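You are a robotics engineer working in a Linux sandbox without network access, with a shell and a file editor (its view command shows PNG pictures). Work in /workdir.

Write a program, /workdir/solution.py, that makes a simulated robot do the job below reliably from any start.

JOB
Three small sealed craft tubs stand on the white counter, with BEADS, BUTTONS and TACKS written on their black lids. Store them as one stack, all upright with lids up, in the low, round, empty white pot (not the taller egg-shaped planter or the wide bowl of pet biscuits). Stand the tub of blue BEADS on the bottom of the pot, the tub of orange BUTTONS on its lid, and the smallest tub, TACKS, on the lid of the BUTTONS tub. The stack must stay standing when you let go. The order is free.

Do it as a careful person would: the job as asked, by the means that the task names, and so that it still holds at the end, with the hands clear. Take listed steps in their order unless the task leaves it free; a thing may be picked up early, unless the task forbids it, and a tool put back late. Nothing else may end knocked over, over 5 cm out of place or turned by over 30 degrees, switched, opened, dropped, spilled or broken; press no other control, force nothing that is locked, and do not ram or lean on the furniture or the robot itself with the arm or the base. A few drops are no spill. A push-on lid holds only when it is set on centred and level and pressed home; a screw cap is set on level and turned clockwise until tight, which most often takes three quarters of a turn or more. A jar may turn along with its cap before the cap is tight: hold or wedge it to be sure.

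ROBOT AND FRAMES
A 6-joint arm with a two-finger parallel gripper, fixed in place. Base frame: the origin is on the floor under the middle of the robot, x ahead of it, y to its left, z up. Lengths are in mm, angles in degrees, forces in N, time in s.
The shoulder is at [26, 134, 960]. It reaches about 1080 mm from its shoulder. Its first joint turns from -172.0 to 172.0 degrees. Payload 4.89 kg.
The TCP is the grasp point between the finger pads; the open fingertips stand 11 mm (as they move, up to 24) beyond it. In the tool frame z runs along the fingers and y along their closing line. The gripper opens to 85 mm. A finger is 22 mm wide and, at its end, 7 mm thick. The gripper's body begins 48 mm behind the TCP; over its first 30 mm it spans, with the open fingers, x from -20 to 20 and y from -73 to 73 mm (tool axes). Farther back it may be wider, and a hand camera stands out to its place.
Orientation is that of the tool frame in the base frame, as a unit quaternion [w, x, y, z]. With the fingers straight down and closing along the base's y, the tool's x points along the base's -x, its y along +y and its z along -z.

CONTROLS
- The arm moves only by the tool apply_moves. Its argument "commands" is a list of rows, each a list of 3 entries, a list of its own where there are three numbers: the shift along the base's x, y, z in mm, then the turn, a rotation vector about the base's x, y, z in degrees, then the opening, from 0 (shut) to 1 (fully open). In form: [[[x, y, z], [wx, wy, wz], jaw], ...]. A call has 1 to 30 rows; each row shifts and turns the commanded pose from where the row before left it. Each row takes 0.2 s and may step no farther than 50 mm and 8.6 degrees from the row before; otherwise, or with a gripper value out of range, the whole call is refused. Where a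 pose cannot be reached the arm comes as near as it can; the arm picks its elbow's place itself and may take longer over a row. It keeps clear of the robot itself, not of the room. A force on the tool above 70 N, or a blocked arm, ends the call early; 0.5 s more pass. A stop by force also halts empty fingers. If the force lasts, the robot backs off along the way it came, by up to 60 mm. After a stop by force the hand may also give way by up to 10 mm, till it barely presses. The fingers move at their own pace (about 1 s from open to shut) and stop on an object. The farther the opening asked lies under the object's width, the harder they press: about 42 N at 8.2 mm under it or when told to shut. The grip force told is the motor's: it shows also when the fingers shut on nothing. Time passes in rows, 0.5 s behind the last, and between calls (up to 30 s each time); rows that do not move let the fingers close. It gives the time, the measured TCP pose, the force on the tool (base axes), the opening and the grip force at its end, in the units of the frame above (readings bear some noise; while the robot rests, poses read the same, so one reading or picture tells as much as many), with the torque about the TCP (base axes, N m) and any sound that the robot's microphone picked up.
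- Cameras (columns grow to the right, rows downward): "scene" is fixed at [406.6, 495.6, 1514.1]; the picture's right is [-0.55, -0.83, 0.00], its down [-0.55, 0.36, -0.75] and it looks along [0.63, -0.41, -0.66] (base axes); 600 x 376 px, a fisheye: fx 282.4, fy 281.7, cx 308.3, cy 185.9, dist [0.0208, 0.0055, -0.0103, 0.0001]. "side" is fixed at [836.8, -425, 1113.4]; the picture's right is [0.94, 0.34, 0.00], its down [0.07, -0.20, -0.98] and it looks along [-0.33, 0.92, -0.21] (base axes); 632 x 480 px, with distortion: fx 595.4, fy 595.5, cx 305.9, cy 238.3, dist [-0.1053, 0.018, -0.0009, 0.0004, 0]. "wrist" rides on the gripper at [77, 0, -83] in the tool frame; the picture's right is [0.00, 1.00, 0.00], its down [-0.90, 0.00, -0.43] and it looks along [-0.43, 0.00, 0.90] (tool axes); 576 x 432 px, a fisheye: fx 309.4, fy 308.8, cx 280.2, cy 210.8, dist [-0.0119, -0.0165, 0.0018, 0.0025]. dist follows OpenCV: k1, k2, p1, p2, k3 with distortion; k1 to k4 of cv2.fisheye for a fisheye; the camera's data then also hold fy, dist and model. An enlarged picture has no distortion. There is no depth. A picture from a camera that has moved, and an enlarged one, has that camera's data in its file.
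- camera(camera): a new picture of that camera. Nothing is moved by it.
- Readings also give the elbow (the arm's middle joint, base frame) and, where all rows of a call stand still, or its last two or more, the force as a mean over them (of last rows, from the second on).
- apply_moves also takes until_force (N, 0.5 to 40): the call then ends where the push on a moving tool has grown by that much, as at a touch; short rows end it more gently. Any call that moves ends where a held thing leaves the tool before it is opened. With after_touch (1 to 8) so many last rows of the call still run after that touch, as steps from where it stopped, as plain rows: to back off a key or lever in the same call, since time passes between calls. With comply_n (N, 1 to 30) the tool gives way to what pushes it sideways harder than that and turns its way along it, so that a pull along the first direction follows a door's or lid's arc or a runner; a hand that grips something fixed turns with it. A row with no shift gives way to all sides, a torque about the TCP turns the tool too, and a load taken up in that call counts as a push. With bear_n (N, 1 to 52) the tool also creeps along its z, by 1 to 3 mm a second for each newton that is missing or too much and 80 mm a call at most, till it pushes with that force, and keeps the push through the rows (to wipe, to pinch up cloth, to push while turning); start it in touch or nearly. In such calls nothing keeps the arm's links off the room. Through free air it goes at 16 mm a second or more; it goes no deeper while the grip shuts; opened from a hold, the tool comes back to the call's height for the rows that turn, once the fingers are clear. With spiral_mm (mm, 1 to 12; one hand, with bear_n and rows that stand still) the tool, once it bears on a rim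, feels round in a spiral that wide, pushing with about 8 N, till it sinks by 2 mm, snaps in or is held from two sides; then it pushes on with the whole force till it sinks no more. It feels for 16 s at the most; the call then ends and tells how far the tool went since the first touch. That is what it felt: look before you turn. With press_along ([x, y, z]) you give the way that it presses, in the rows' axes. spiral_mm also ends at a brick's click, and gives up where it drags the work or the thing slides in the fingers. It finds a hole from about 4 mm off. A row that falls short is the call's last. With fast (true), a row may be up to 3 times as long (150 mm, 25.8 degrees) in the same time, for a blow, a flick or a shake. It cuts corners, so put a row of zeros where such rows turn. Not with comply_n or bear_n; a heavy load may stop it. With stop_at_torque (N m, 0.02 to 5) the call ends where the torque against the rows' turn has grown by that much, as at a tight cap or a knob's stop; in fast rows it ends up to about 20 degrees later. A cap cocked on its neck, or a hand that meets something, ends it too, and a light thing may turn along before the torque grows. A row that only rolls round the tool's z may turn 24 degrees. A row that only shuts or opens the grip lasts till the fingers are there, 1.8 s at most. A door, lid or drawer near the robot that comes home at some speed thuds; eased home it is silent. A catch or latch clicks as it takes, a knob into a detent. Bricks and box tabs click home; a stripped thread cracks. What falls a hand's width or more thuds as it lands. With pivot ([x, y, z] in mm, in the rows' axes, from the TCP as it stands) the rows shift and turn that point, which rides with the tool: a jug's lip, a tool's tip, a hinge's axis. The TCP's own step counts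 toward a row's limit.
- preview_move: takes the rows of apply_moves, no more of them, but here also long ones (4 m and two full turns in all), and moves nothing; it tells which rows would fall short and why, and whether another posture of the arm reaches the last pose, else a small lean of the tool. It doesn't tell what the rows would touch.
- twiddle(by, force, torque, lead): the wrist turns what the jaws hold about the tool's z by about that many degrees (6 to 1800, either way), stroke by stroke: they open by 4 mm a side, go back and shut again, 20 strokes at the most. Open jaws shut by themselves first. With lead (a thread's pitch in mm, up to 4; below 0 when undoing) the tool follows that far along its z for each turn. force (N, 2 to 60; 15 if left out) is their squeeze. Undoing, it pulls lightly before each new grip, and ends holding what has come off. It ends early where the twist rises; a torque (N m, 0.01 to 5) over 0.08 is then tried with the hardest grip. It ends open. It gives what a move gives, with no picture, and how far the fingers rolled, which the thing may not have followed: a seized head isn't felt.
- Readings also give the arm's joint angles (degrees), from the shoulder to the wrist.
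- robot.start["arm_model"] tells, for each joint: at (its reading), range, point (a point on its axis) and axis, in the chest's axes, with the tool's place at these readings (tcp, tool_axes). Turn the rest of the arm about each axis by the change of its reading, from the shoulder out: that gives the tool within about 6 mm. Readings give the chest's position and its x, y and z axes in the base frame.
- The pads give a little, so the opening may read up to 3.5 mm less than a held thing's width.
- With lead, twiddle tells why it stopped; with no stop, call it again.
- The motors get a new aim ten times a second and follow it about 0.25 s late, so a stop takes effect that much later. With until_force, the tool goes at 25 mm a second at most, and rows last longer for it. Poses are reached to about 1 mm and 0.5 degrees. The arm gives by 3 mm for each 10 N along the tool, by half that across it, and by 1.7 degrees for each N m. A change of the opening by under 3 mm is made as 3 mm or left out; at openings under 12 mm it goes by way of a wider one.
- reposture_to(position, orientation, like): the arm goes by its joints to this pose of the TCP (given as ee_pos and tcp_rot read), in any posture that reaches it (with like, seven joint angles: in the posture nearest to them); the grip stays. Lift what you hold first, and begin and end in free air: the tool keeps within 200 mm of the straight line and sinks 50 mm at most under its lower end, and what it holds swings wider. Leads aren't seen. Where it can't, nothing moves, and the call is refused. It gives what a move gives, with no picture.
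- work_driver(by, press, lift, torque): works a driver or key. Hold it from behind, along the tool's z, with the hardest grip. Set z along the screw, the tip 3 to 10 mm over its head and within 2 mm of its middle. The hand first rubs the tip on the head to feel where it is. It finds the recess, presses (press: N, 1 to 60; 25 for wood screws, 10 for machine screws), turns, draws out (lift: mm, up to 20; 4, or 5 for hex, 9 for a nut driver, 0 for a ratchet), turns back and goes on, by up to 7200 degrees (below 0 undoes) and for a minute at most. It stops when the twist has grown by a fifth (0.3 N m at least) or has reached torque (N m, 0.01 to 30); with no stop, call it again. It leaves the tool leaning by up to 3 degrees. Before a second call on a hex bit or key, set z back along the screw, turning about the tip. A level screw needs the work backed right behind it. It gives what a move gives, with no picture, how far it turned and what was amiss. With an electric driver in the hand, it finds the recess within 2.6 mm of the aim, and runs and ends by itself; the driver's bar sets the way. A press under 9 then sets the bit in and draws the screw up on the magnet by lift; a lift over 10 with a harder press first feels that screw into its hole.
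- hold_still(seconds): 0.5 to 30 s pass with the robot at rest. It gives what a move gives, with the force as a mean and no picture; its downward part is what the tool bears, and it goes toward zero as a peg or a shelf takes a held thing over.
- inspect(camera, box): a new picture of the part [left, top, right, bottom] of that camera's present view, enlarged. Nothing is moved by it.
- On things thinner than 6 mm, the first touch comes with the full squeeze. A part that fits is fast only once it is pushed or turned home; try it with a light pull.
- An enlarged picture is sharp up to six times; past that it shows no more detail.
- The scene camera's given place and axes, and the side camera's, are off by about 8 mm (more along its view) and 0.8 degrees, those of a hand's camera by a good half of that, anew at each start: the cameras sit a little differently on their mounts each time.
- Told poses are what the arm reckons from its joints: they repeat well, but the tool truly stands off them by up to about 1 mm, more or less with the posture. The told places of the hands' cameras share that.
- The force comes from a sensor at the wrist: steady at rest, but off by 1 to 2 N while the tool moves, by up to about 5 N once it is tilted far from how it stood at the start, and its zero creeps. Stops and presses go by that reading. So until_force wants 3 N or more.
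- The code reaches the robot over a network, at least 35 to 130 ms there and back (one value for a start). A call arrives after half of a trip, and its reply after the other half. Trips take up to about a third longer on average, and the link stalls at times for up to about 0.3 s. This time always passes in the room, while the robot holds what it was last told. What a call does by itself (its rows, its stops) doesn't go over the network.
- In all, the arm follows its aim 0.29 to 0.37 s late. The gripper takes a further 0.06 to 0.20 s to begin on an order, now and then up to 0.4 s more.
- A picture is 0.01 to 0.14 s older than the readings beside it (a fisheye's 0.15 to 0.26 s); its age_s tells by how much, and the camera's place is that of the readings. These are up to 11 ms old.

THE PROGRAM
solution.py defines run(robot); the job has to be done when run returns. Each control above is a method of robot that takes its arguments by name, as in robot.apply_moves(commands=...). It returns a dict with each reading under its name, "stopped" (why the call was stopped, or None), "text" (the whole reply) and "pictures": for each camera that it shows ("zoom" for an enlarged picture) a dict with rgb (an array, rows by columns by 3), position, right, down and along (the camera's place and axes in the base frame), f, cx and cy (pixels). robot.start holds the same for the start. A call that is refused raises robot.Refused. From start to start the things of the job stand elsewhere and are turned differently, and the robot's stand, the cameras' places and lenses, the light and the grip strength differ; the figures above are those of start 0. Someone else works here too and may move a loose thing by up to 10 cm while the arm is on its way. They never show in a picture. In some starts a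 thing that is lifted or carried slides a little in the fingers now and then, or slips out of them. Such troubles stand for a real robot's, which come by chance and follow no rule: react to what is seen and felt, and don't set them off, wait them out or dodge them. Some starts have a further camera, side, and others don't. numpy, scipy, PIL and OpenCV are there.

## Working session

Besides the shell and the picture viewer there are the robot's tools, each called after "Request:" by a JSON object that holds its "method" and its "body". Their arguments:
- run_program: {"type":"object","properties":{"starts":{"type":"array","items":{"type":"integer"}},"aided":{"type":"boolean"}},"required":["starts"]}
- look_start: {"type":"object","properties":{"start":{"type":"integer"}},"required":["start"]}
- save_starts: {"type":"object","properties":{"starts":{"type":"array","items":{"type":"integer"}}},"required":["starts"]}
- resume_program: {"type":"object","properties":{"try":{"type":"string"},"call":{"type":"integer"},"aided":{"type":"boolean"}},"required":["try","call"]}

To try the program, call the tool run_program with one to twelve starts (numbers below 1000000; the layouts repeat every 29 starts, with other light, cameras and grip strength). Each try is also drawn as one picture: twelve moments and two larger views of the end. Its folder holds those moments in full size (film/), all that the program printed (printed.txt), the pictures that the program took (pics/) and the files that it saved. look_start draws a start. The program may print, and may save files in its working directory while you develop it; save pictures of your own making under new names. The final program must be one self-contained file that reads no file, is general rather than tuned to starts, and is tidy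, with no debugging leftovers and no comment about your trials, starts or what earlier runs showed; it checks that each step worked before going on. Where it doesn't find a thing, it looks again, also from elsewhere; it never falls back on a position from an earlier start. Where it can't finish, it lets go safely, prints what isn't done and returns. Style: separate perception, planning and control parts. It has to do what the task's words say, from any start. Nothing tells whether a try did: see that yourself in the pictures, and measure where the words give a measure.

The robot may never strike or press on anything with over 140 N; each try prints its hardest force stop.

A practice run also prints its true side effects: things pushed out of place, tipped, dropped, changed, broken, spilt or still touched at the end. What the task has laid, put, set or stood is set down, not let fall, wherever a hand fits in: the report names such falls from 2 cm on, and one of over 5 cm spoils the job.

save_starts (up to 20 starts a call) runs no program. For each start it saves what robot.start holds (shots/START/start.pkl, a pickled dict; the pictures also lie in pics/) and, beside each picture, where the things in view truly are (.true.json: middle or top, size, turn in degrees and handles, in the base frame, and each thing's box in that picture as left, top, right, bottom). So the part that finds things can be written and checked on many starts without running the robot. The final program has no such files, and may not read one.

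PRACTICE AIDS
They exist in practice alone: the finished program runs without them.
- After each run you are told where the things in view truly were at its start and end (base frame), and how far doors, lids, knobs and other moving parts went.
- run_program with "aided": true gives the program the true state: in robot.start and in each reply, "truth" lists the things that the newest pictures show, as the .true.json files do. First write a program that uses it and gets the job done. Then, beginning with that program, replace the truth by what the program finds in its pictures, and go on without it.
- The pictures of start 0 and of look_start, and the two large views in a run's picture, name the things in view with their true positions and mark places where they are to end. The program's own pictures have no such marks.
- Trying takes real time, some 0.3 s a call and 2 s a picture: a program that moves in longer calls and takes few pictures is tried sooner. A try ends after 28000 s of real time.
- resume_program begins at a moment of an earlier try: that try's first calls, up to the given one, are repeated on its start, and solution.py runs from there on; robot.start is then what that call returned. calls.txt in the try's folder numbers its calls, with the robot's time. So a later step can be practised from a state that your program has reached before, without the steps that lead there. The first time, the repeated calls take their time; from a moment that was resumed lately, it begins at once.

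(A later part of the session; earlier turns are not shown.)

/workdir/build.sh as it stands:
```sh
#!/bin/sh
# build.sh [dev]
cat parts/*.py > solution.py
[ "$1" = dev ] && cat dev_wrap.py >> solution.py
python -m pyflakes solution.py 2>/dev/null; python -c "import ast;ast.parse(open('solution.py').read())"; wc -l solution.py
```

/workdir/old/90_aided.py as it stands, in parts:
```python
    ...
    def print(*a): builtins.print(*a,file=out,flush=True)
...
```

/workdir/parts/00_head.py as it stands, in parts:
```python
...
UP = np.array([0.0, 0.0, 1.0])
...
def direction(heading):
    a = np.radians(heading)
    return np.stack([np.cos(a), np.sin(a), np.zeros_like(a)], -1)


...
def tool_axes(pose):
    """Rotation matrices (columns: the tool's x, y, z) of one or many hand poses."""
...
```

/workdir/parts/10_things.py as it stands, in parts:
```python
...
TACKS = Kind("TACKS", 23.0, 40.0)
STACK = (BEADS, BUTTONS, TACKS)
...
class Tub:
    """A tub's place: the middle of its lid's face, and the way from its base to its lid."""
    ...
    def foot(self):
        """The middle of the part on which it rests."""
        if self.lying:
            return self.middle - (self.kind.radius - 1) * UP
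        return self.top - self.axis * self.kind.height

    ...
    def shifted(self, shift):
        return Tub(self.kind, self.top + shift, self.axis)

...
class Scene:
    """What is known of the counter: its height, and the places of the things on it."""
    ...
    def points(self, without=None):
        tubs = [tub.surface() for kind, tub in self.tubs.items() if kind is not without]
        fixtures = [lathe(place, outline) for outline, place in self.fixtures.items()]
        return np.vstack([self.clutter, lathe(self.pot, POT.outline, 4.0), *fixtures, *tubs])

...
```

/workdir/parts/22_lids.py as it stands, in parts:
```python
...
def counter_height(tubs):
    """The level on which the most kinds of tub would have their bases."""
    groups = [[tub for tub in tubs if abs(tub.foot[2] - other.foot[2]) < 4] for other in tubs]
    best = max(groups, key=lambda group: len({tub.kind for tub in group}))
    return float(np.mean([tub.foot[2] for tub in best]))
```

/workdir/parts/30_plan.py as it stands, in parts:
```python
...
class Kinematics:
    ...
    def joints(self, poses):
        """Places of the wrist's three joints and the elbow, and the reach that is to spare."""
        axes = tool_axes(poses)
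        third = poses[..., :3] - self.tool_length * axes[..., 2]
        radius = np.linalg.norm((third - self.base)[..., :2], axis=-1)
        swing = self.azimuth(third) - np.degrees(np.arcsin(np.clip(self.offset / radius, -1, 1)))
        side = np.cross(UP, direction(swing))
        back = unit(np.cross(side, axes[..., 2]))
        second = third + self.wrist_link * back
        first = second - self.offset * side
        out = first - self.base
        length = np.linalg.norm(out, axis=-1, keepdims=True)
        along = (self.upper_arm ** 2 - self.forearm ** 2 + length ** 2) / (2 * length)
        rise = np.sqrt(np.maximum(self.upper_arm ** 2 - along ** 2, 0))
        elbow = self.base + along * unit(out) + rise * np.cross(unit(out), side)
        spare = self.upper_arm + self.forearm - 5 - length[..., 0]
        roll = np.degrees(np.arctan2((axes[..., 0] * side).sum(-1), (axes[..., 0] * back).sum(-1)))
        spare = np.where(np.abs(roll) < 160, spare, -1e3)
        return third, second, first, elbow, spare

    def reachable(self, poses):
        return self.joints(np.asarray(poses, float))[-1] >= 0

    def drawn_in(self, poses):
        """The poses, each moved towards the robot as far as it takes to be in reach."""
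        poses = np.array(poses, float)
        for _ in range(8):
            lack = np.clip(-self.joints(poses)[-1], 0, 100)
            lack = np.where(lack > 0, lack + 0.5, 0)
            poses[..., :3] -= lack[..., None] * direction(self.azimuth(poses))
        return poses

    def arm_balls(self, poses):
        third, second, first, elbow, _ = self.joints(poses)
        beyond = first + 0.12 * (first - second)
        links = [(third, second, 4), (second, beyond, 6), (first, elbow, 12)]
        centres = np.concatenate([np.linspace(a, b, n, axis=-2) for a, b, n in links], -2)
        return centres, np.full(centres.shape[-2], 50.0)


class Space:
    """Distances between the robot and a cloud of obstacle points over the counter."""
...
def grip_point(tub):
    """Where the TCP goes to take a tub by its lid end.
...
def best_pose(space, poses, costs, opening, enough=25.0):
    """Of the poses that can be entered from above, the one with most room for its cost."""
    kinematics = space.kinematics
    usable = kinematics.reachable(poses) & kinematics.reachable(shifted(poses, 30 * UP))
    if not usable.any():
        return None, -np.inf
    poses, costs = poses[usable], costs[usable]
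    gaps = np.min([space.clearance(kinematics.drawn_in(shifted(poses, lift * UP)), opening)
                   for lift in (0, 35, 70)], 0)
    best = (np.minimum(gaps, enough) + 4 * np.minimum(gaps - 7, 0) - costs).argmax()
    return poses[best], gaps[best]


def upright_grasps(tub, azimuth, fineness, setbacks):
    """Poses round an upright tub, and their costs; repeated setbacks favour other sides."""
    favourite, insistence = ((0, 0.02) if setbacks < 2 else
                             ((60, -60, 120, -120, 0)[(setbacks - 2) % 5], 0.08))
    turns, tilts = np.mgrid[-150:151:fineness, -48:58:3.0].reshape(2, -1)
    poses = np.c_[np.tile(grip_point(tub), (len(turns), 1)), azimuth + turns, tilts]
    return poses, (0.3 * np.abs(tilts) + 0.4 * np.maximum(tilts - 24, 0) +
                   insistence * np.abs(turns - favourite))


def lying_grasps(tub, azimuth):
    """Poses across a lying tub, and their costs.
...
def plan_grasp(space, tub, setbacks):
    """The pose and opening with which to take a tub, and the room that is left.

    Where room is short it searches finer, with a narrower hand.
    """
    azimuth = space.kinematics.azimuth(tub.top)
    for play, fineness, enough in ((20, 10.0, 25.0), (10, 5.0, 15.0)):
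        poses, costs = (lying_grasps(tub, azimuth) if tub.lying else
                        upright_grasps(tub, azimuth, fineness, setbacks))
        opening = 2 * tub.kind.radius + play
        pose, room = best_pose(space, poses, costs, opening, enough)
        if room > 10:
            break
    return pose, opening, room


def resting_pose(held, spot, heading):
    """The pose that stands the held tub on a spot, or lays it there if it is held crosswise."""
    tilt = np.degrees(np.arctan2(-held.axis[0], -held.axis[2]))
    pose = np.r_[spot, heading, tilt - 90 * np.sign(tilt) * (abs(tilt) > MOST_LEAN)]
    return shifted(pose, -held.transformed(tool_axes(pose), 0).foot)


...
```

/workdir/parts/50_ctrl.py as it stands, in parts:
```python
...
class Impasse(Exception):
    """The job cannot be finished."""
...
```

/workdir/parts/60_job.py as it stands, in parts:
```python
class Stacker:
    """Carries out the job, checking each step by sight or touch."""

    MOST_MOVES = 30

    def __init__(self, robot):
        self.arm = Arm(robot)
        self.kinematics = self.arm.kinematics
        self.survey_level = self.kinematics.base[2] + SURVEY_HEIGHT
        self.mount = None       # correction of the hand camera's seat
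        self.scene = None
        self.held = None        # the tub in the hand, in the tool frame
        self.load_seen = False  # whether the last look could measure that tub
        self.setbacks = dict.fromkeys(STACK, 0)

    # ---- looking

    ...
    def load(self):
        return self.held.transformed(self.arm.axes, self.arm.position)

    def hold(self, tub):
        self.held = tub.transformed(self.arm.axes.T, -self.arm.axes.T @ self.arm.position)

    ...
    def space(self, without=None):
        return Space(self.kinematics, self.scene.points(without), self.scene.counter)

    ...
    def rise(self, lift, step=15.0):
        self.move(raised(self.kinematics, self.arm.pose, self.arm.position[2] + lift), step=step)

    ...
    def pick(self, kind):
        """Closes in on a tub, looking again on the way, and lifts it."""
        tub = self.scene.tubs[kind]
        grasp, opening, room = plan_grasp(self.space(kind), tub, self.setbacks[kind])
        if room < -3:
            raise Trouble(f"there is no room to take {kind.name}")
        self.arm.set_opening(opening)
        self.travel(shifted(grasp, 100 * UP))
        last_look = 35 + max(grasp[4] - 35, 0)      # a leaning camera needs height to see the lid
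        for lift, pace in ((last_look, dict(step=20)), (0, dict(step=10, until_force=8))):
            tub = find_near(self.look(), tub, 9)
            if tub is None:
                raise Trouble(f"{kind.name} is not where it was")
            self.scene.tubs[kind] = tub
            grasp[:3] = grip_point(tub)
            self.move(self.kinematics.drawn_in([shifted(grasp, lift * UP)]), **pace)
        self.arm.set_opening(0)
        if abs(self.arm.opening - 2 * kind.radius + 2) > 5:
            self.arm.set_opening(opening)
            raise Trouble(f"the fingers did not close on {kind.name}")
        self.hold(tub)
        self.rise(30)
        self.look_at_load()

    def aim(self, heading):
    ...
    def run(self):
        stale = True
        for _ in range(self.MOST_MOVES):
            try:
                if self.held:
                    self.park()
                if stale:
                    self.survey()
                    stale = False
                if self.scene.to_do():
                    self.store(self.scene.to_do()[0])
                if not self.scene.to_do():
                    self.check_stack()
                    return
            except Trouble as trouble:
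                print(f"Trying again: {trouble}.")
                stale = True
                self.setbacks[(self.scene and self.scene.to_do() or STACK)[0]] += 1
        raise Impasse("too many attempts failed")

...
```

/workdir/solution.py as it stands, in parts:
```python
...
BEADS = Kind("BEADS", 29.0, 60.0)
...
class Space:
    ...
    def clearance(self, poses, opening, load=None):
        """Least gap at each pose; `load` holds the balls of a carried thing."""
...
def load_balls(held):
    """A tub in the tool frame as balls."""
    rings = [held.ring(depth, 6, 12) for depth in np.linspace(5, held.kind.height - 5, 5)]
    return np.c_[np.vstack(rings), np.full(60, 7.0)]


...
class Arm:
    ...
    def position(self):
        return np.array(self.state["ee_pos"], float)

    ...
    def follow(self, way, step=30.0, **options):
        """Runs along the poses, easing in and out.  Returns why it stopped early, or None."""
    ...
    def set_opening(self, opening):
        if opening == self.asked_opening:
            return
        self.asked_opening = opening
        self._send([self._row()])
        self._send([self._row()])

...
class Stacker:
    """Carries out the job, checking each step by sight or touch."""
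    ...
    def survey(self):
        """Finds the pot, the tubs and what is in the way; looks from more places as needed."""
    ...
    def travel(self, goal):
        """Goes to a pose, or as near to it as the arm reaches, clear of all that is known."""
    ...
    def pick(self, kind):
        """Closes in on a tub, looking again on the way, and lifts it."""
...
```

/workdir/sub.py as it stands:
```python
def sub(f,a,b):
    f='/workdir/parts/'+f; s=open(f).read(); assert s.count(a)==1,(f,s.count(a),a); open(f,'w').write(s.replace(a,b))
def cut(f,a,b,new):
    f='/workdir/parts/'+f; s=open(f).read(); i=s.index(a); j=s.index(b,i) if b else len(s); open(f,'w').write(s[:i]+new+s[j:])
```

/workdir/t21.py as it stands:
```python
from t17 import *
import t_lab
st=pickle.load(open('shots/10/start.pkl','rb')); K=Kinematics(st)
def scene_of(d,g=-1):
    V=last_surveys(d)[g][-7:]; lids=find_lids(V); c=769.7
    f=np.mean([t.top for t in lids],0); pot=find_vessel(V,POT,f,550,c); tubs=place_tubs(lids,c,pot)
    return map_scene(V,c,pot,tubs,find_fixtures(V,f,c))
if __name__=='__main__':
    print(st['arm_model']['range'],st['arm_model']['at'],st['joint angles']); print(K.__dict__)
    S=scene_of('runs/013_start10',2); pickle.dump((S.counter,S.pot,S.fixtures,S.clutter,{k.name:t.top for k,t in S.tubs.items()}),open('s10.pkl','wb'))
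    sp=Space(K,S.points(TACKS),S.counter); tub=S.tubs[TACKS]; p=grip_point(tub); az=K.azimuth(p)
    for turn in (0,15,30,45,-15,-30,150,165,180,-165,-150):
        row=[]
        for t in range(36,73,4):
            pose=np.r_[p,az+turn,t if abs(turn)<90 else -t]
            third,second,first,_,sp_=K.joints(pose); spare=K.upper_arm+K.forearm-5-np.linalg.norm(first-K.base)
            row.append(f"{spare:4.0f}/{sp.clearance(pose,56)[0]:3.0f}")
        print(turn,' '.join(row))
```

```bash
cd /workdir && python - <<'E'
from sub import *
f='30_plan.py'
sub(f,"np.abs(roll) < 160","np.abs(roll) < 168")
sub(f,"self.forearm - 5 - length","self.forearm - 3 - length")
sub(f,"np.mgrid[-150:151:fineness, -48:58:3.0]","np.mgrid[-170:171:fineness, -51:58:3.0]")
sub(f,"kinematics.reachable(poses) & kinematics.reachable(shifted(poses, 30 * UP))","kinematics.reachable(poses) & kinematics.reachable(shifted(poses, 15 * UP))")
cut(f,'''    Where room is short it searches finer, with a narrower hand.''','def resting_pose','''    Where room or reach is short it searches finer with a narrower hand, and at last lets a
    leaning hand stop short and take the tub nearer its fingertips.
    """
    azimuth, plans = space.kinematics.azimuth(tub.top), []
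    for play, fineness, enough, short in ((20, 10.0, 25, 0), (10, 5.0, 15, 0), (10, 5.0, 15, 18)):
        poses, costs = (lying_grasps(tub, azimuth) if tub.lying else
                        upright_grasps(tub, azimuth, fineness, setbacks))
        if not tub.lying:
            poses[:, :2] -= short * tool_axes(poses)[:, :2, 2]
        opening = 2 * tub.kind.radius + play
        pose, room = best_pose(space, poses, costs, opening, enough)
        plans.append((pose, opening, room))
        if room > (10 if len(plans) == 1 else 5):
            break
    return max(plans, key=lambda plan: plan[2])


''')
f='60_job.py'
sub(f,'''            self.scene.tubs[kind] = tub
            grasp[:3] = grip_point(tub)
''','''            grasp = shifted(grasp, grip_point(tub) - grip_point(self.scene.tubs[kind]))
            self.scene.tubs[kind] = tub
''')
sub(f,'''    MOST_MOVES = 30
''','''    MOST_MOVES = 30
    MOST_IN_VAIN = 8            # attempts in a row that get hold of nothing
''')
sub(f,'''        self.setbacks = dict.fromkeys(STACK, 0)
''','''        self.setbacks = dict.fromkeys(STACK, 0)
        self.in_vain = 0
''')
sub(f,'''        self.hold(tub)
        self.rise(30)
''','''        self.hold(tub)
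        self.in_vain = 0
        self.rise(30)
''')
sub(f,'''                print(f"Trying again: {trouble}.")
''','''                self.in_vain += 1
                if self.in_vain > self.MOST_IN_VAIN:
                    raise Impasse(trouble) from trouble
                print(f"Trying again: {trouble}.")
''')
E
cat > t22.py <<'E'
from t21 import *
c,pot,fx,cl,T=pickle.load(open('s10.pkl','rb'))
S=Scene(c,pot,{k:Tub(k,T[k.name]) for k in STACK},fx,cl); sp=Space(K,S.points(TACKS),c)
for d in (90,100,75):
  for a in (-45,-20,0,5,20,45,90):
    top=np.array([1030.5,96.5,810])+d*direction(a); t=time.time()
    print(d,a,top,int(sp.tree.query(top-[0,0,20])[0]-23),plan_grasp(sp,Tub(TACKS,top),0),round(time.time()-t,1))
E
python t22.py
```

```text
90 -45 [1094.1   32.9  810. ] 26 (array([1094.1,   32.9,  804. , -158.2,  -36. ]), 66.0, np.float64(26.627776867761654)) 0.1
90 -20 [1115.1   65.7  810. ] 63 (array([1115.1,   65.7,  804. , -156.4,  -45. ]), 66.0, np.float64(16.35341305700561)) 0.1
90 0 [1120.5   96.5  810. ] 63 (array([1109.1,   88.4,  804. , -144.8,  -51. ]), 56.0, np.float64(17.295658154920872)) 0.2
90 5 [1120.2  104.3  810. ] 56 (array([1108.8,   96.2,  804. , -144.4,  -51. ]), 56.0, np.float64(12.446472172062151)) 0.2
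90 20 [1115.1  127.3  810. ] 33 (array([1104.2,  124. ,  804. , -163.1,  -39. ]), 56.0, np.float64(12.26017971014361)) 0.2
90 45 [1094.1  160.1  810. ] 6 (array([1094.1,  160.1,  804. , -146.2,  -42. ]), 56.0, np.float64(6.338042268212208)) 0.2
90 90 [1030.5  186.5  810. ] 19 (array([1030.5,  186.5,  804. ,   20.9,   24. ]), 66.0, np.float64(24.88126873817444)) 0.5
100 -45 [1101.2   25.8  810. ] 27 (array([1101.2,   25.8,  804. , -158.6,  -39. ]), 66.0, np.float64(32.70331769866823)) 0.1
100 -20 [1124.5   62.3  810. ] 67 (array([1113. ,   58.5,  804. , -161.6,  -42. ]), 56.0, np.float64(18.970333146163483)) 0.2
100 0 [1130.5   96.5  810. ] 63 (array([1118.2,   93.2,  804. , -164.8,  -45. ]), 56.0, np.float64(-5.615699166793924)) 0.1
100 5 [1130.1  105.2  810. ] 55 (array([1117.9,  101.8,  804. , -164.4,  -45. ]), 56.0, np.float64(-5.841488222064108)) 0.1
100 20 [1124.5  130.7  810. ] 30 (array([1112.7,  125.9,  804. , -158. ,  -45. ]), 56.0, np.float64(-4.1196603559853315)) 0.1
100 45 [1101.2  167.2  810. ] -1 (array([1091.2,  160.5,  804. , -145.9,  -42. ]), 56.0, np.float64(6.8763077253945095)) 0.3
100 90 [1030.5  196.5  810. ] 13 (array([1030.5,  196.5,  804. ,   31.5,   24. ]), 66.0, np.float64(23.74277068173032)) 0.5
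75 -45 [1083.5   43.5  810. ] 27 (array([1083.5,   43.5,  804. , -147.6,  -33. ]), 66.0, np.float64(30.917662541978174)) 0.2
75 -20 [1101.    70.8  810. ] 59 (array([1101. ,   70.8,  804. , -146.1,  -42. ]), 66.0, np.float64(26.833806932156875)) 0.1
75 0 [1105.5   96.5  810. ] 64 (array([1105.5,   96.5,  804. , -164.7,  -39. ]), 66.0, np.float64(18.950471484546767)) 0.1
75 5 [1105.2  103.   810. ] 58 (array([1105.2,  103. ,  804. , -164.4,  -39. ]), 66.0, np.float64(18.95541803994628)) 0.1
75 20 [1101.   122.2  810. ] 40 (array([1101. ,  122.2,  804. , -163.3,  -39. ]), 66.0, np.float64(15.324298456935225)) 0.1
75 45 [1083.5  149.5  810. ] 18 (array([1083.5,  149.5,  804. , -141.7,  -39. ]), 66.0, np.float64(18.374199915185443)) 0.1
75 90 [1030.5  171.5  810. ] 29 (array([1030.5,  171.5,  804. ,   20. ,   21. ]), 66.0, np.float64(27.30983694266685)) 0.5
```

```bash
cd /workdir && python - <<'E'
from sub import *
f='30_plan.py'
sub(f,'''        """Places of the wrist's three joints and the elbow, and the reach that is to spare."""''','''        """Places of the wrist's three joints and the elbow; the reach to spare; the hand's roll."""''')
sub(f,'''        spare = np.where(np.abs(roll) < 168, spare, -1e3)
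        return third, second, first, elbow, spare

    def reachable(self, poses):
        return self.joints(np.asarray(poses, float))[-1] >= 0
''','''        return (third, second, first, elbow), spare, roll

    def reachable(self, poses):
        _, spare, roll = self.joints(np.asarray(poses, float))
        return (spare >= 0) & (np.abs(roll) < 168)
''')
sub(f,"-self.joints(poses)[-1], 0, 100)","-self.joints(poses)[1], 0, 100)")
sub(f,"third, second, first, elbow, _ = self.joints(poses)","third, second, first, elbow = self.joints(poses)[0]")
E
./build.sh dev; python t22.py | sed -n 4p; awk '$2>272 && $2<279' runs/013_start10/calls.txt
```

```text
1370 solution.py
90 5 [1120.2  104.3  810. ] 56 (array([1108.8,   96.2,  804. , -144.4,  -51. ]), 56.0, np.float64(12.446472172062151)) 0.2
179 272.1 s apply_moves
180 273.2 s hold_still
181 273.3 s camera
182 277.0 s apply_moves
183 278.4 s apply_moves
```

```bash
cd /workdir && python - <<'E'
from sub import *
sub('22_lids.py','''    """The level on which the most kinds of tub would have their bases."""''','''    """The lowest level on which the most kinds of tub would have their bases."""''')
sub('22_lids.py',"key=lambda group: len({tub.kind for tub in group}))","key=lambda group: (len({tub.kind for tub in group}), -group[0].foot[2]))")
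E
./build.sh dev
```

```text
1370 solution.py
```

Request:
{"method": "resume_program", "body": {"try": "013_start10", "call": 181, "aided": true}}

```text
start 10: the program ran to its end; ended at 406 s after 91 calls; force stops 0; side effects: none; picture: runs/014_start10/film.png
truly, at the start (base frame, mm): bead pot middle [949.0, 444.0, 800.0], turned -126.0 degrees; glazed pot top [548.0, 435.0, 775.0], turned -45.0 degrees; button pot middle [687.0, 363.0, 795.0], turned -92.0 degrees; tack pot middle [1032.0, 98.0, 790.0], turned -100.0 degrees; glazed pot middle [548.0, 435.0, 816.0], turned -45.0 degrees; speckled bowl middle [382.0, 651.0, 809.0], turned -45.0 degrees; pet biscuit middle [407.0, 625.0, 780.0], turned -45.0 degrees; pet biscuit middle [356.0, 625.0, 780.0], turned -135.0 degrees
truly, at the end (base frame, mm): bead pot middle [548.0, 434.0, 805.0], turned 92.0 degrees; glazed pot top [548.0, 435.0, 775.0], turned -45.0 degrees; button pot middle [548.0, 434.0, 860.0], turned -161.0 degrees; tack pot middle [548.0, 433.0, 905.0], turned -39.0 degrees; glazed pot middle [548.0, 435.0, 816.0], turned -45.0 degrees; round planter middle [725.0, 513.0, 845.0], turned -45.0 degrees; pet biscuit middle [407.0, 625.0, 780.0], turned -45.0 degrees; speckled bowl middle [382.0, 651.0, 809.0], turned -45.0 degrees; pet biscuit middle [356.0, 625.0, 780.0], turned -135.0 degrees; pet biscuit middle [382.0, 651.0, 780.0], turned -45.0 degrees; pet biscuit middle [407.0, 676.0, 780.0], turned 45.0 degrees; cookie middle [618.0, 769.0, 839.0], turned -45.0 degrees; pet biscuit middle [357.0, 676.0, 780.0], turned 135.0 degrees; cookie middle [678.0, 760.0, 839.0], turned 55.0 degrees; cookie box lid middle [682.0, 787.0, 877.0], turned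 to -0.0 degrees (shut 0.0, open 110.0)
truly, parts that move: cookie box lid turns from 0 (shut) to 110 (open) degrees: -0 at the start, -0 to -0 on the way, -0 at the end; remote down button slides from 0 (shut) to 3 (open) mm: -0 at the start, -0 to -0 on the way, -0 at the end; remote up button slides from 0 (shut) to 3 (open) mm: -0 at the start, -0 to -0 on the way, -0 at the end; litter bin lid turns from 0 (shut) to 80 (open) degrees: -0 at the start, -0 to -0 on the way, -0 at the end
BEADS, BUTTONS and TACKS stand as one stack in the pot.
```

```bash
cd /workdir && cat > dev_topple.py <<'E'


_srun = Stacker.run
def _topple_run(s):
    global upright_grasps
    rng = np.random.default_rng(int(abs(s.arm.position.sum()) * 100))
    kind = (BEADS, TACKS)[rng.integers(2)]
    plain = upright_grasps
    def slanted(*a):
        poses, costs = plain(*a); return poses, 3 * np.abs(np.abs(poses[:, 4]) - 39)
    for _ in range(3):
        s.survey()
        if s.scene.tubs[kind].lying: break
        upright_grasps = slanted
        try:
            s.pick(kind)
            space = s.space(kind); base = s.arm.pose; az = s.kinematics.azimuth(base)
            C = np.array([[base[0], base[1], s.scene.counter + 45, az + t, base[4] - 88 * np.sign(base[4])] for t in range(-150, 151, 10)])
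            C = C[s.kinematics.reachable(C) & s.kinematics.reachable(shifted(C, 60 * UP)) & (space.clearance(C, 85, load_balls(s.held)) > 12)]
            if not len(C): print('drill: none'); break
            g = C[rng.integers(len(C))]
            s.travel(shifted(g, 50 * UP)); s.arm.follow([g], step=8, until_force=4); s.held = None; s.arm.set_opening(85); s.rise(80); break
        except Trouble as e: print('drill', e)
    upright_grasps = plain
    _srun(s)
Stacker.run = _topple_run
E
./build.sh && cat dev_topple.py dev_wrap.py >> solution.py
```

```text
1324 solution.py
```

Request:
{"method": "run_program", "body": {"starts": [3,5,11,18,21,26,30,35], "aided": true}}

```text
start 3: the program ran to its end; ended at 327 s after 231 calls; force stops 0; side effects: none; picture: runs/015_start3/film.png
truly, at the start (base frame, mm): bead pot middle [827.0, 344.0, 800.0], turned 18.0 degrees; button pot middle [786.0, 246.0, 795.0], turned 92.0 degrees; tack pot middle [808.0, 440.0, 790.0], turned 114.0 degrees; speckled bowl middle [346.0, 686.0, 809.0], turned -45.0 degrees; pet biscuit middle [321.0, 661.0, 780.0], turned -135.0 degrees; pet biscuit middle [372.0, 661.0, 780.0], turned -45.0 degrees; pet biscuit middle [346.0, 686.0, 780.0], turned -45.0 degrees; pet biscuit middle [321.0, 711.0, 780.0], turned 135.0 degrees; pet biscuit middle [372.0, 711.0, 780.0], turned 45.0 degrees; tall tumbler middle [354.0, 856.0, 875.0], turned -45.0 degrees; glazed pot middle [546.0, 409.0, 816.0], turned 155.0 degrees
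truly, at the end (base frame, mm): bead pot middle [547.0, 407.0, 805.0], turned -104.0 degrees; button pot middle [546.0, 407.0, 860.0], turned 112.0 degrees; tack pot middle [546.0, 406.0, 905.0], turned 148.0 degrees; glazed pot middle [546.0, 409.0, 816.0], turned 155.0 degrees; round planter middle [689.0, 548.0, 845.0], turned -45.0 degrees; pet biscuit middle [372.0, 661.0, 780.0], turned -45.0 degrees; speckled bowl middle [346.0, 686.0, 809.0], turned -45.0 degrees; key fob middle [757.0, 156.0, 776.0], turned -65.0 degrees
truly, parts that move: cookie box lid turns from 0 (shut) to 110 (open) degrees: -0 at the start, -0 to -0 on the way, -0 at the end; litter bin lid turns from 0 (shut) to 80 (open) degrees: -0 at the start, -0 to -0 on the way, -0 at the end
drill BEADS slipped out of the fingers
drill: none
BEADS, BUTTONS and TACKS stand as one stack in the pot.

start 5: the program ran to its end; ended at 378 s after 250 calls; force stops 0; side effects: none; picture: runs/015_start5/film.png
truly, at the start (base frame, mm): bead pot middle [970.0, 124.0, 800.0], turned -48.0 degrees; glazed pot top [528.0, 361.0, 775.0], turned -126.0 degrees; button pot middle [697.0, 171.0, 795.0], turned -118.0 degrees; tack pot middle [643.0, 258.0, 790.0], turned -92.0 degrees; key fob middle [757.0, 85.0, 776.0], turned -65.0 degrees
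truly, at the end (base frame, mm): bead pot middle [528.0, 360.0, 805.0], turned 10.0 degrees; glazed pot top [528.0, 361.0, 775.0], turned -126.0 degrees; button pot middle [527.0, 359.0, 860.0], turned -70.0 degrees; tack pot middle [526.0, 359.0, 905.0], turned -61.0 degrees; glazed pot middle [528.0, 361.0, 816.0], turned -126.0 degrees; round planter middle [689.0, 477.0, 845.0], turned -45.0 degrees; pet biscuit middle [372.0, 590.0, 780.0], turned -45.0 degrees; speckled bowl middle [346.0, 615.0, 809.0], turned -45.0 degrees; pet biscuit middle [321.0, 590.0, 780.0], turned -135.0 degrees; pet biscuit middle [346.0, 615.0, 780.0], turned -45.0 degrees; pet biscuit middle [372.0, 641.0, 780.0], turned 45.0 degrees; cookie middle [582.0, 734.0, 839.0], turned -45.0 degrees
truly, parts that move: litter bin lid turns from 0 (shut) to 80 (open) degrees: -0 at the start, -0 to -0 on the way, -0 at the end; litter bin clasp turns from 0 (shut) to 80 (open) degrees: -0 at the start, -0 to -0 on the way, -0 at the end; cookie box lid turns from 0 (shut) to 110 (open) degrees: -0 at the start, -0 to -0 on the way, -0 at the end
Trying again: BEADS slipped out of the fingers.
BEADS, BUTTONS and TACKS stand as one stack in the pot.

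start 11: the program ran to its end; ended at 309 s after 224 calls; force stops 0; side effects: none; picture: runs/015_start11/film.png
truly, at the start (base frame, mm): bead pot middle [861.0, 416.0, 800.0], turned 168.0 degrees; glazed pot top [619.0, 357.0, 775.0], turned 137.0 degrees; button pot middle [725.0, 190.0, 795.0], turned 154.0 degrees; tack pot middle [1032.0, 83.0, 790.0], turned -123.0 degrees; key fob middle [792.0, 120.0, 776.0], turned -65.0 degrees; bag of glass beads middle [919.0, 49.0, 820.0], turned -25.0 degrees
truly, at the end (base frame, mm): bead pot middle [619.0, 357.0, 805.0], turned 178.0 degrees; glazed pot top [619.0, 357.0, 775.0], turned 137.0 degrees; button pot middle [619.0, 356.0, 860.0], turned -160.0 degrees; tack pot middle [618.0, 355.0, 905.0], turned -55.0 degrees; glazed pot middle [619.0, 357.0, 816.0], turned 137.0 degrees; round planter middle [725.0, 513.0, 845.0], turned -45.0 degrees; key fob middle [792.0, 120.0, 776.0], turned -65.0 degrees
truly, parts that move: cookie box lid turns from 0 (shut) to 110 (open) degrees: -0 at the start, -0 to -0 on the way, -0 at the end; litter bin lid turns from 0 (shut) to 80 (open) degrees: -0 at the start, -0 to -0 on the way, -0 at the end; litter bin clasp turns from 0 (shut) to 80 (open) degrees: -0 at the start, -0 to -0 on the way, -0 at the end
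drill: none
Trying again: BEADS is not where it was.
BEADS, BUTTONS and TACKS stand as one stack in the pot.

start 18: the program ran to its end; ended at 443 s after 279 calls; force stops 0; side effects: none; picture: runs/015_start18/film.png
truly, at the start (base frame, mm): bead pot middle [811.0, -295.0, 800.0], turned -74.0 degrees; button pot middle [588.0, 74.0, 795.0], turned 135.0 degrees; tack pot middle [786.0, -133.0, 790.0], turned -113.0 degrees; paper towel roll middle [580.0, -382.0, 918.0], turned -135.0 degrees; paper towel stand middle [580.0, -382.0, 950.0], turned -95.0 degrees; bag of glass beads middle [368.0, -177.0, 820.0], turned -115.0 degrees; torch middle [322.0, -357.0, 792.0], turned -73.0 degrees; key fob middle [438.0, -49.0, 776.0], turned -155.0 degrees
truly, at the end (base frame, mm): bead pot middle [754.0, 195.0, 805.0], turned 49.0 degrees; button pot middle [754.0, 195.0, 860.0], turned 146.0 degrees; tack pot middle [754.0, 194.0, 905.0], turned 104.0 degrees; glazed pot middle [753.0, 195.0, 816.0], turned -135.0 degrees; round planter middle [831.0, 18.0, 845.0], turned -135.0 degrees; pet biscuit middle [943.0, 335.0, 780.0], turned -135.0 degrees; speckled bowl middle [969.0, 361.0, 809.0], turned -135.0 degrees; pet biscuit middle [943.0, 386.0, 780.0], turned 135.0 degrees; pet biscuit middle [969.0, 361.0, 780.0], turned -135.0 degrees; pet biscuit middle [994.0, 335.0, 780.0], turned -45.0 degrees; cookie middle [1087.0, 125.0, 839.0], turned -135.0 degrees; cookie middle [1078.0, 65.0, 839.0], turned -35.0 degrees; cookie box lid middle [1105.0, 61.0, 877.0], turned to -0.0 degrees (shut 0.0, open 110.0); pet biscuit middle [994.0, 386.0, 780.0], turned 45.0 degrees; cookie middle [1068.0, 5.0, 839.0], turned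 65.0 degrees; cookie box middle [1107.0, 60.0, 849.0], turned -99.0 degrees
truly, parts that move: cookie box lid turns from 0 (shut) to 110 (open) degrees: -0 at the start, -0 to -0 on the way, -0 at the end; remote down button slides from 0 (shut) to 3 (open) mm: -0 at the start, -0 to -0 on the way, -0 at the end; remote up button slides from 0 (shut) to 3 (open) mm: -0 at the start, -0 to -0 on the way, -0 at the end; litter bin lid turns from 0 (shut) to 80 (open) degrees: -0 at the start, -0 to -0 on the way, -0 at the end; litter bin clasp turns from 0 (shut) to 80 (open) degrees: -0 at the start, -0 to -0 on the way, -0 at the end; cookie box lid turns from 0 (shut) to 110 (open) degrees: -0 at the start, -0 to -0 on the way, -0 at the end; cookie box lid turns from 0 (shut) to 110 (open) degrees: -0 at the start, -0 to -0 on the way, -0 at the end
Trying again: BEADS slipped out of the fingers.
BEADS, BUTTONS and TACKS stand as one stack in the pot.

start 21: the program ran to its end; ended at 281 s after 191 calls; force stops 0; side effects: none; picture: runs/015_start21/film.png
truly, at the start (base frame, mm): bead pot middle [926.0, 366.0, 800.0], turned 102.0 degrees; glazed pot top [513.0, 470.0, 775.0], turned -45.0 degrees; button pot middle [799.0, 222.0, 795.0], turned -26.0 degrees; tack pot middle [985.0, 144.0, 790.0], turned 6.0 degrees; key fob middle [757.0, 156.0, 776.0], turned -65.0 degrees; glazed pot middle [513.0, 470.0, 816.0], turned -45.0 degrees
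truly, at the end (base frame, mm): bead pot middle [514.0, 469.0, 805.0], turned 125.0 degrees; button pot middle [514.0, 468.0, 860.0], turned -6.0 degrees; tack pot middle [513.0, 469.0, 905.0], turned 43.0 degrees; glazed pot middle [513.0, 470.0, 816.0], turned -45.0 degrees; round planter middle [689.0, 548.0, 845.0], turned -45.0 degrees; pet biscuit middle [372.0, 661.0, 780.0], turned -45.0 degrees; speckled bowl middle [346.0, 686.0, 809.0], turned -45.0 degrees; pet biscuit middle [321.0, 661.0, 780.0], turned -135.0 degrees; pet biscuit middle [346.0, 686.0, 780.0], turned -45.0 degrees; pet biscuit middle [372.0, 711.0, 780.0], turned 45.0 degrees; cookie middle [582.0, 805.0, 839.0], turned -45.0 degrees; cookie middle [642.0, 795.0, 839.0], turned 55.0 degrees; cookie box lid middle [647.0, 822.0, 877.0], turned to -0.0 degrees (shut 0.0, open 110.0); pet biscuit middle [321.0, 711.0, 780.0], turned 135.0 degrees; cookie middle [703.0, 786.0, 839.0], turned 155.0 degrees; cookie box middle [647.0, 824.0, 849.0], turned -9.0 degrees
truly, parts that move: litter bin lid turns from 0 (shut) to 80 (open) degrees: -0 at the start, -0 to -0 on the way, -0 at the end; cookie box lid turns from 0 (shut) to 110 (open) degrees: -0 at the start, -0 to -0 on the way, -0 at the end
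drill: none
BEADS, BUTTONS and TACKS stand as one stack in the pot.

start 26: the program ran to its end; ended at 280 s after 192 calls; force stops 0; side effects: none; picture: runs/015_start26/film.png
truly, at the start (base frame, mm): bead pot middle [847.0, 520.0, 800.0], turned 52.0 degrees; glazed pot top [477.0, 435.0, 775.0], turned -45.0 degrees; button pot middle [704.0, 307.0, 795.0], turned 104.0 degrees; tack pot middle [831.0, 296.0, 790.0], turned 71.0 degrees; glazed pot middle [477.0, 435.0, 816.0], turned -45.0 degrees; speckled bowl middle [311.0, 651.0, 809.0], turned -45.0 degrees; pet biscuit middle [286.0, 625.0, 780.0], turned -135.0 degrees; pet biscuit middle [336.0, 625.0, 780.0], turned -45.0 degrees; pet biscuit middle [311.0, 651.0, 780.0], turned -45.0 degrees; pet biscuit middle [286.0, 676.0, 780.0], turned 135.0 degrees; pet biscuit middle [337.0, 676.0, 780.0], turned 45.0 degrees
truly, at the end (base frame, mm): bead pot middle [479.0, 434.0, 805.0], turned -36.0 degrees; button pot middle [479.0, 433.0, 860.0], turned 123.0 degrees; tack pot middle [478.0, 433.0, 905.0], turned 96.0 degrees; glazed pot middle [477.0, 435.0, 816.0], turned -45.0 degrees; round planter middle [654.0, 513.0, 845.0], turned -45.0 degrees; pet biscuit middle [336.0, 625.0, 780.0], turned -45.0 degrees; speckled bowl middle [311.0, 651.0, 809.0], turned -45.0 degrees; pet biscuit middle [286.0, 625.0, 780.0], turned -135.0 degrees; pet biscuit middle [311.0, 651.0, 780.0], turned -45.0 degrees; pet biscuit middle [337.0, 676.0, 780.0], turned 45.0 degrees; cookie middle [547.0, 769.0, 839.0], turned -45.0 degrees; cookie middle [607.0, 760.0, 839.0], turned 55.0 degrees; cookie box lid middle [611.0, 787.0, 877.0], turned to -0.0 degrees (shut 0.0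, open 110.0); pet biscuit middle [286.0, 676.0, 780.0], turned 135.0 degrees; cookie middle [667.0, 750.0, 839.0], turned 155.0 degrees; cookie box middle [612.0, 788.0, 849.0], turned -9.0 degrees
truly, parts that move: cookie box lid turns from 0 (shut) to 110 (open) degrees: -0 at the start, -0 to -0 on the way, -0 at the end; remote down button slides from 0 (shut) to 3 (open) mm: -0 at the start, -0 to -0 on the way, -0 at the end; remote up button slides from 0 (shut) to 3 (open) mm: -0 at the start, -0 to -0 on the way, -0 at the end; litter bin lid turns from 0 (shut) to 80 (open) degrees: -0 at the start, -0 to -0 on the way, -0 at the end; cookie box lid turns from 0 (shut) to 110 (open) degrees: -0 at the start, -0 to -0 on the way, -0 at the end; cookie box lid turns from 0 (shut) to 110 (open) degrees: -0 at the start, -0 to -0 on the way, -0 at the end
drill: none
BEADS, BUTTONS and TACKS stand as one stack in the pot.

start 30: the program ran to its end; ended at 305 s after 211 calls; force stops 0; side effects: none; picture: runs/015_start30/film.png
truly, at the start (base frame, mm): bead pot middle [844.0, 231.0, 800.0], turned -67.0 degrees; glazed pot top [548.0, 435.0, 775.0], turned -45.0 degrees; button pot middle [788.0, 367.0, 795.0], turned -48.0 degrees; tack pot middle [899.0, 442.0, 790.0], turned 172.0 degrees; key fob middle [792.0, 121.0, 776.0], turned -65.0 degrees
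truly, at the end (base frame, mm): bead pot middle [548.0, 434.0, 805.0], turned -32.0 degrees; button pot middle [548.0, 433.0, 860.0], turned -77.0 degrees; tack pot middle [547.0, 432.0, 905.0], turned -148.0 degrees; glazed pot middle [548.0, 435.0, 816.0], turned -45.0 degrees; round planter middle [725.0, 513.0, 845.0], turned -45.0 degrees; pet biscuit middle [407.0, 625.0, 780.0], turned -45.0 degrees; speckled bowl middle [382.0, 651.0, 809.0], turned -45.0 degrees; pet biscuit middle [356.0, 625.0, 780.0], turned -135.0 degrees; pet biscuit middle [382.0, 651.0, 780.0], turned -45.0 degrees; pet biscuit middle [407.0, 676.0, 780.0], turned 45.0 degrees; cookie middle [617.0, 770.0, 839.0], turned -45.0 degrees; cookie middle [678.0, 760.0, 839.0], turned 55.0 degrees; pet biscuit middle [356.0, 676.0, 780.0], turned 135.0 degrees; cookie box lid middle [682.0, 787.0, 877.0], turned to -0.0 degrees (shut 0.0, open 110.0); cookie middle [738.0, 751.0, 839.0], turned 155.0 degrees
truly, parts that move: cookie box lid turns from 0 (shut) to 110 (open) degrees: -0 at the start, -0 to -0 on the way, -0 at the end; litter bin lid turns from 0 (shut) to 80 (open) degrees: -0 at the start, -0 to -0 on the way, -0 at the end
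BEADS, BUTTONS and TACKS stand as one stack in the pot.

start 35: the program ran to its end; ended at 283 s after 191 calls; force stops 0; side effects: none; picture: runs/015_start35/film.png
truly, at the start (base frame, mm): bead pot middle [753.0, 422.0, 800.0], turned 7.0 degrees; glazed pot top [494.0, 387.0, 775.0], turned 33.0 degrees; button pot middle [592.0, 235.0, 795.0], turned 142.0 degrees; tack pot middle [868.0, 319.0, 790.0], turned 151.0 degrees; glazed pot middle [494.0, 387.0, 816.0], turned 33.0 degrees; speckled bowl middle [311.0, 651.0, 809.0], turned -45.0 degrees; pet biscuit middle [336.0, 625.0, 780.0], turned -45.0 degrees; pet biscuit middle [286.0, 625.0, 780.0], turned -135.0 degrees; pet biscuit middle [311.0, 651.0, 780.0], turned -45.0 degrees; pet biscuit middle [337.0, 676.0, 780.0], turned 45.0 degrees; pet biscuit middle [286.0, 676.0, 780.0], turned 135.0 degrees; round planter middle [654.0, 513.0, 845.0], turned -45.0 degrees; tall tumbler middle [318.0, 820.0, 875.0], turned -45.0 degrees; cookie middle [547.0, 769.0, 839.0], turned -45.0 degrees; cookie middle [607.0, 760.0, 839.0], turned 55.0 degrees; cookie box lid middle [611.0, 787.0, 877.0], turned to -0.0 degrees (shut 0.0, open 110.0)
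truly, at the end (base frame, mm): bead pot middle [495.0, 386.0, 805.0], turned 58.0 degrees; button pot middle [495.0, 386.0, 860.0], turned 159.0 degrees; tack pot middle [494.0, 385.0, 905.0], turned -159.0 degrees; glazed pot middle [494.0, 387.0, 816.0], turned 33.0 degrees; round planter middle [654.0, 513.0, 845.0], turned -45.0 degrees; pet biscuit middle [336.0, 625.0, 780.0], turned -45.0 degrees; speckled bowl middle [311.0, 651.0, 809.0], turned -45.0 degrees; pet biscuit middle [286.0, 625.0, 780.0], turned -135.0 degrees; pet biscuit middle [311.0, 651.0, 780.0], turned -45.0 degrees; pet biscuit middle [337.0, 676.0, 780.0], turned 45.0 degrees
truly, parts that move: cookie box lid turns from 0 (shut) to 110 (open) degrees: -0 at the start, -0 to -0 on the way, -0 at the end; litter bin lid turns from 0 (shut) to 80 (open) degrees: -0 at the start, -0 to -0 on the way, -0 at the end; litter bin clasp turns from 0 (shut) to 80 (open) degrees: -0 at the start, -0 to -0 on the way, -0 at the end
drill: none
BEADS, BUTTONS and TACKS stand as one stack in the pot.
```

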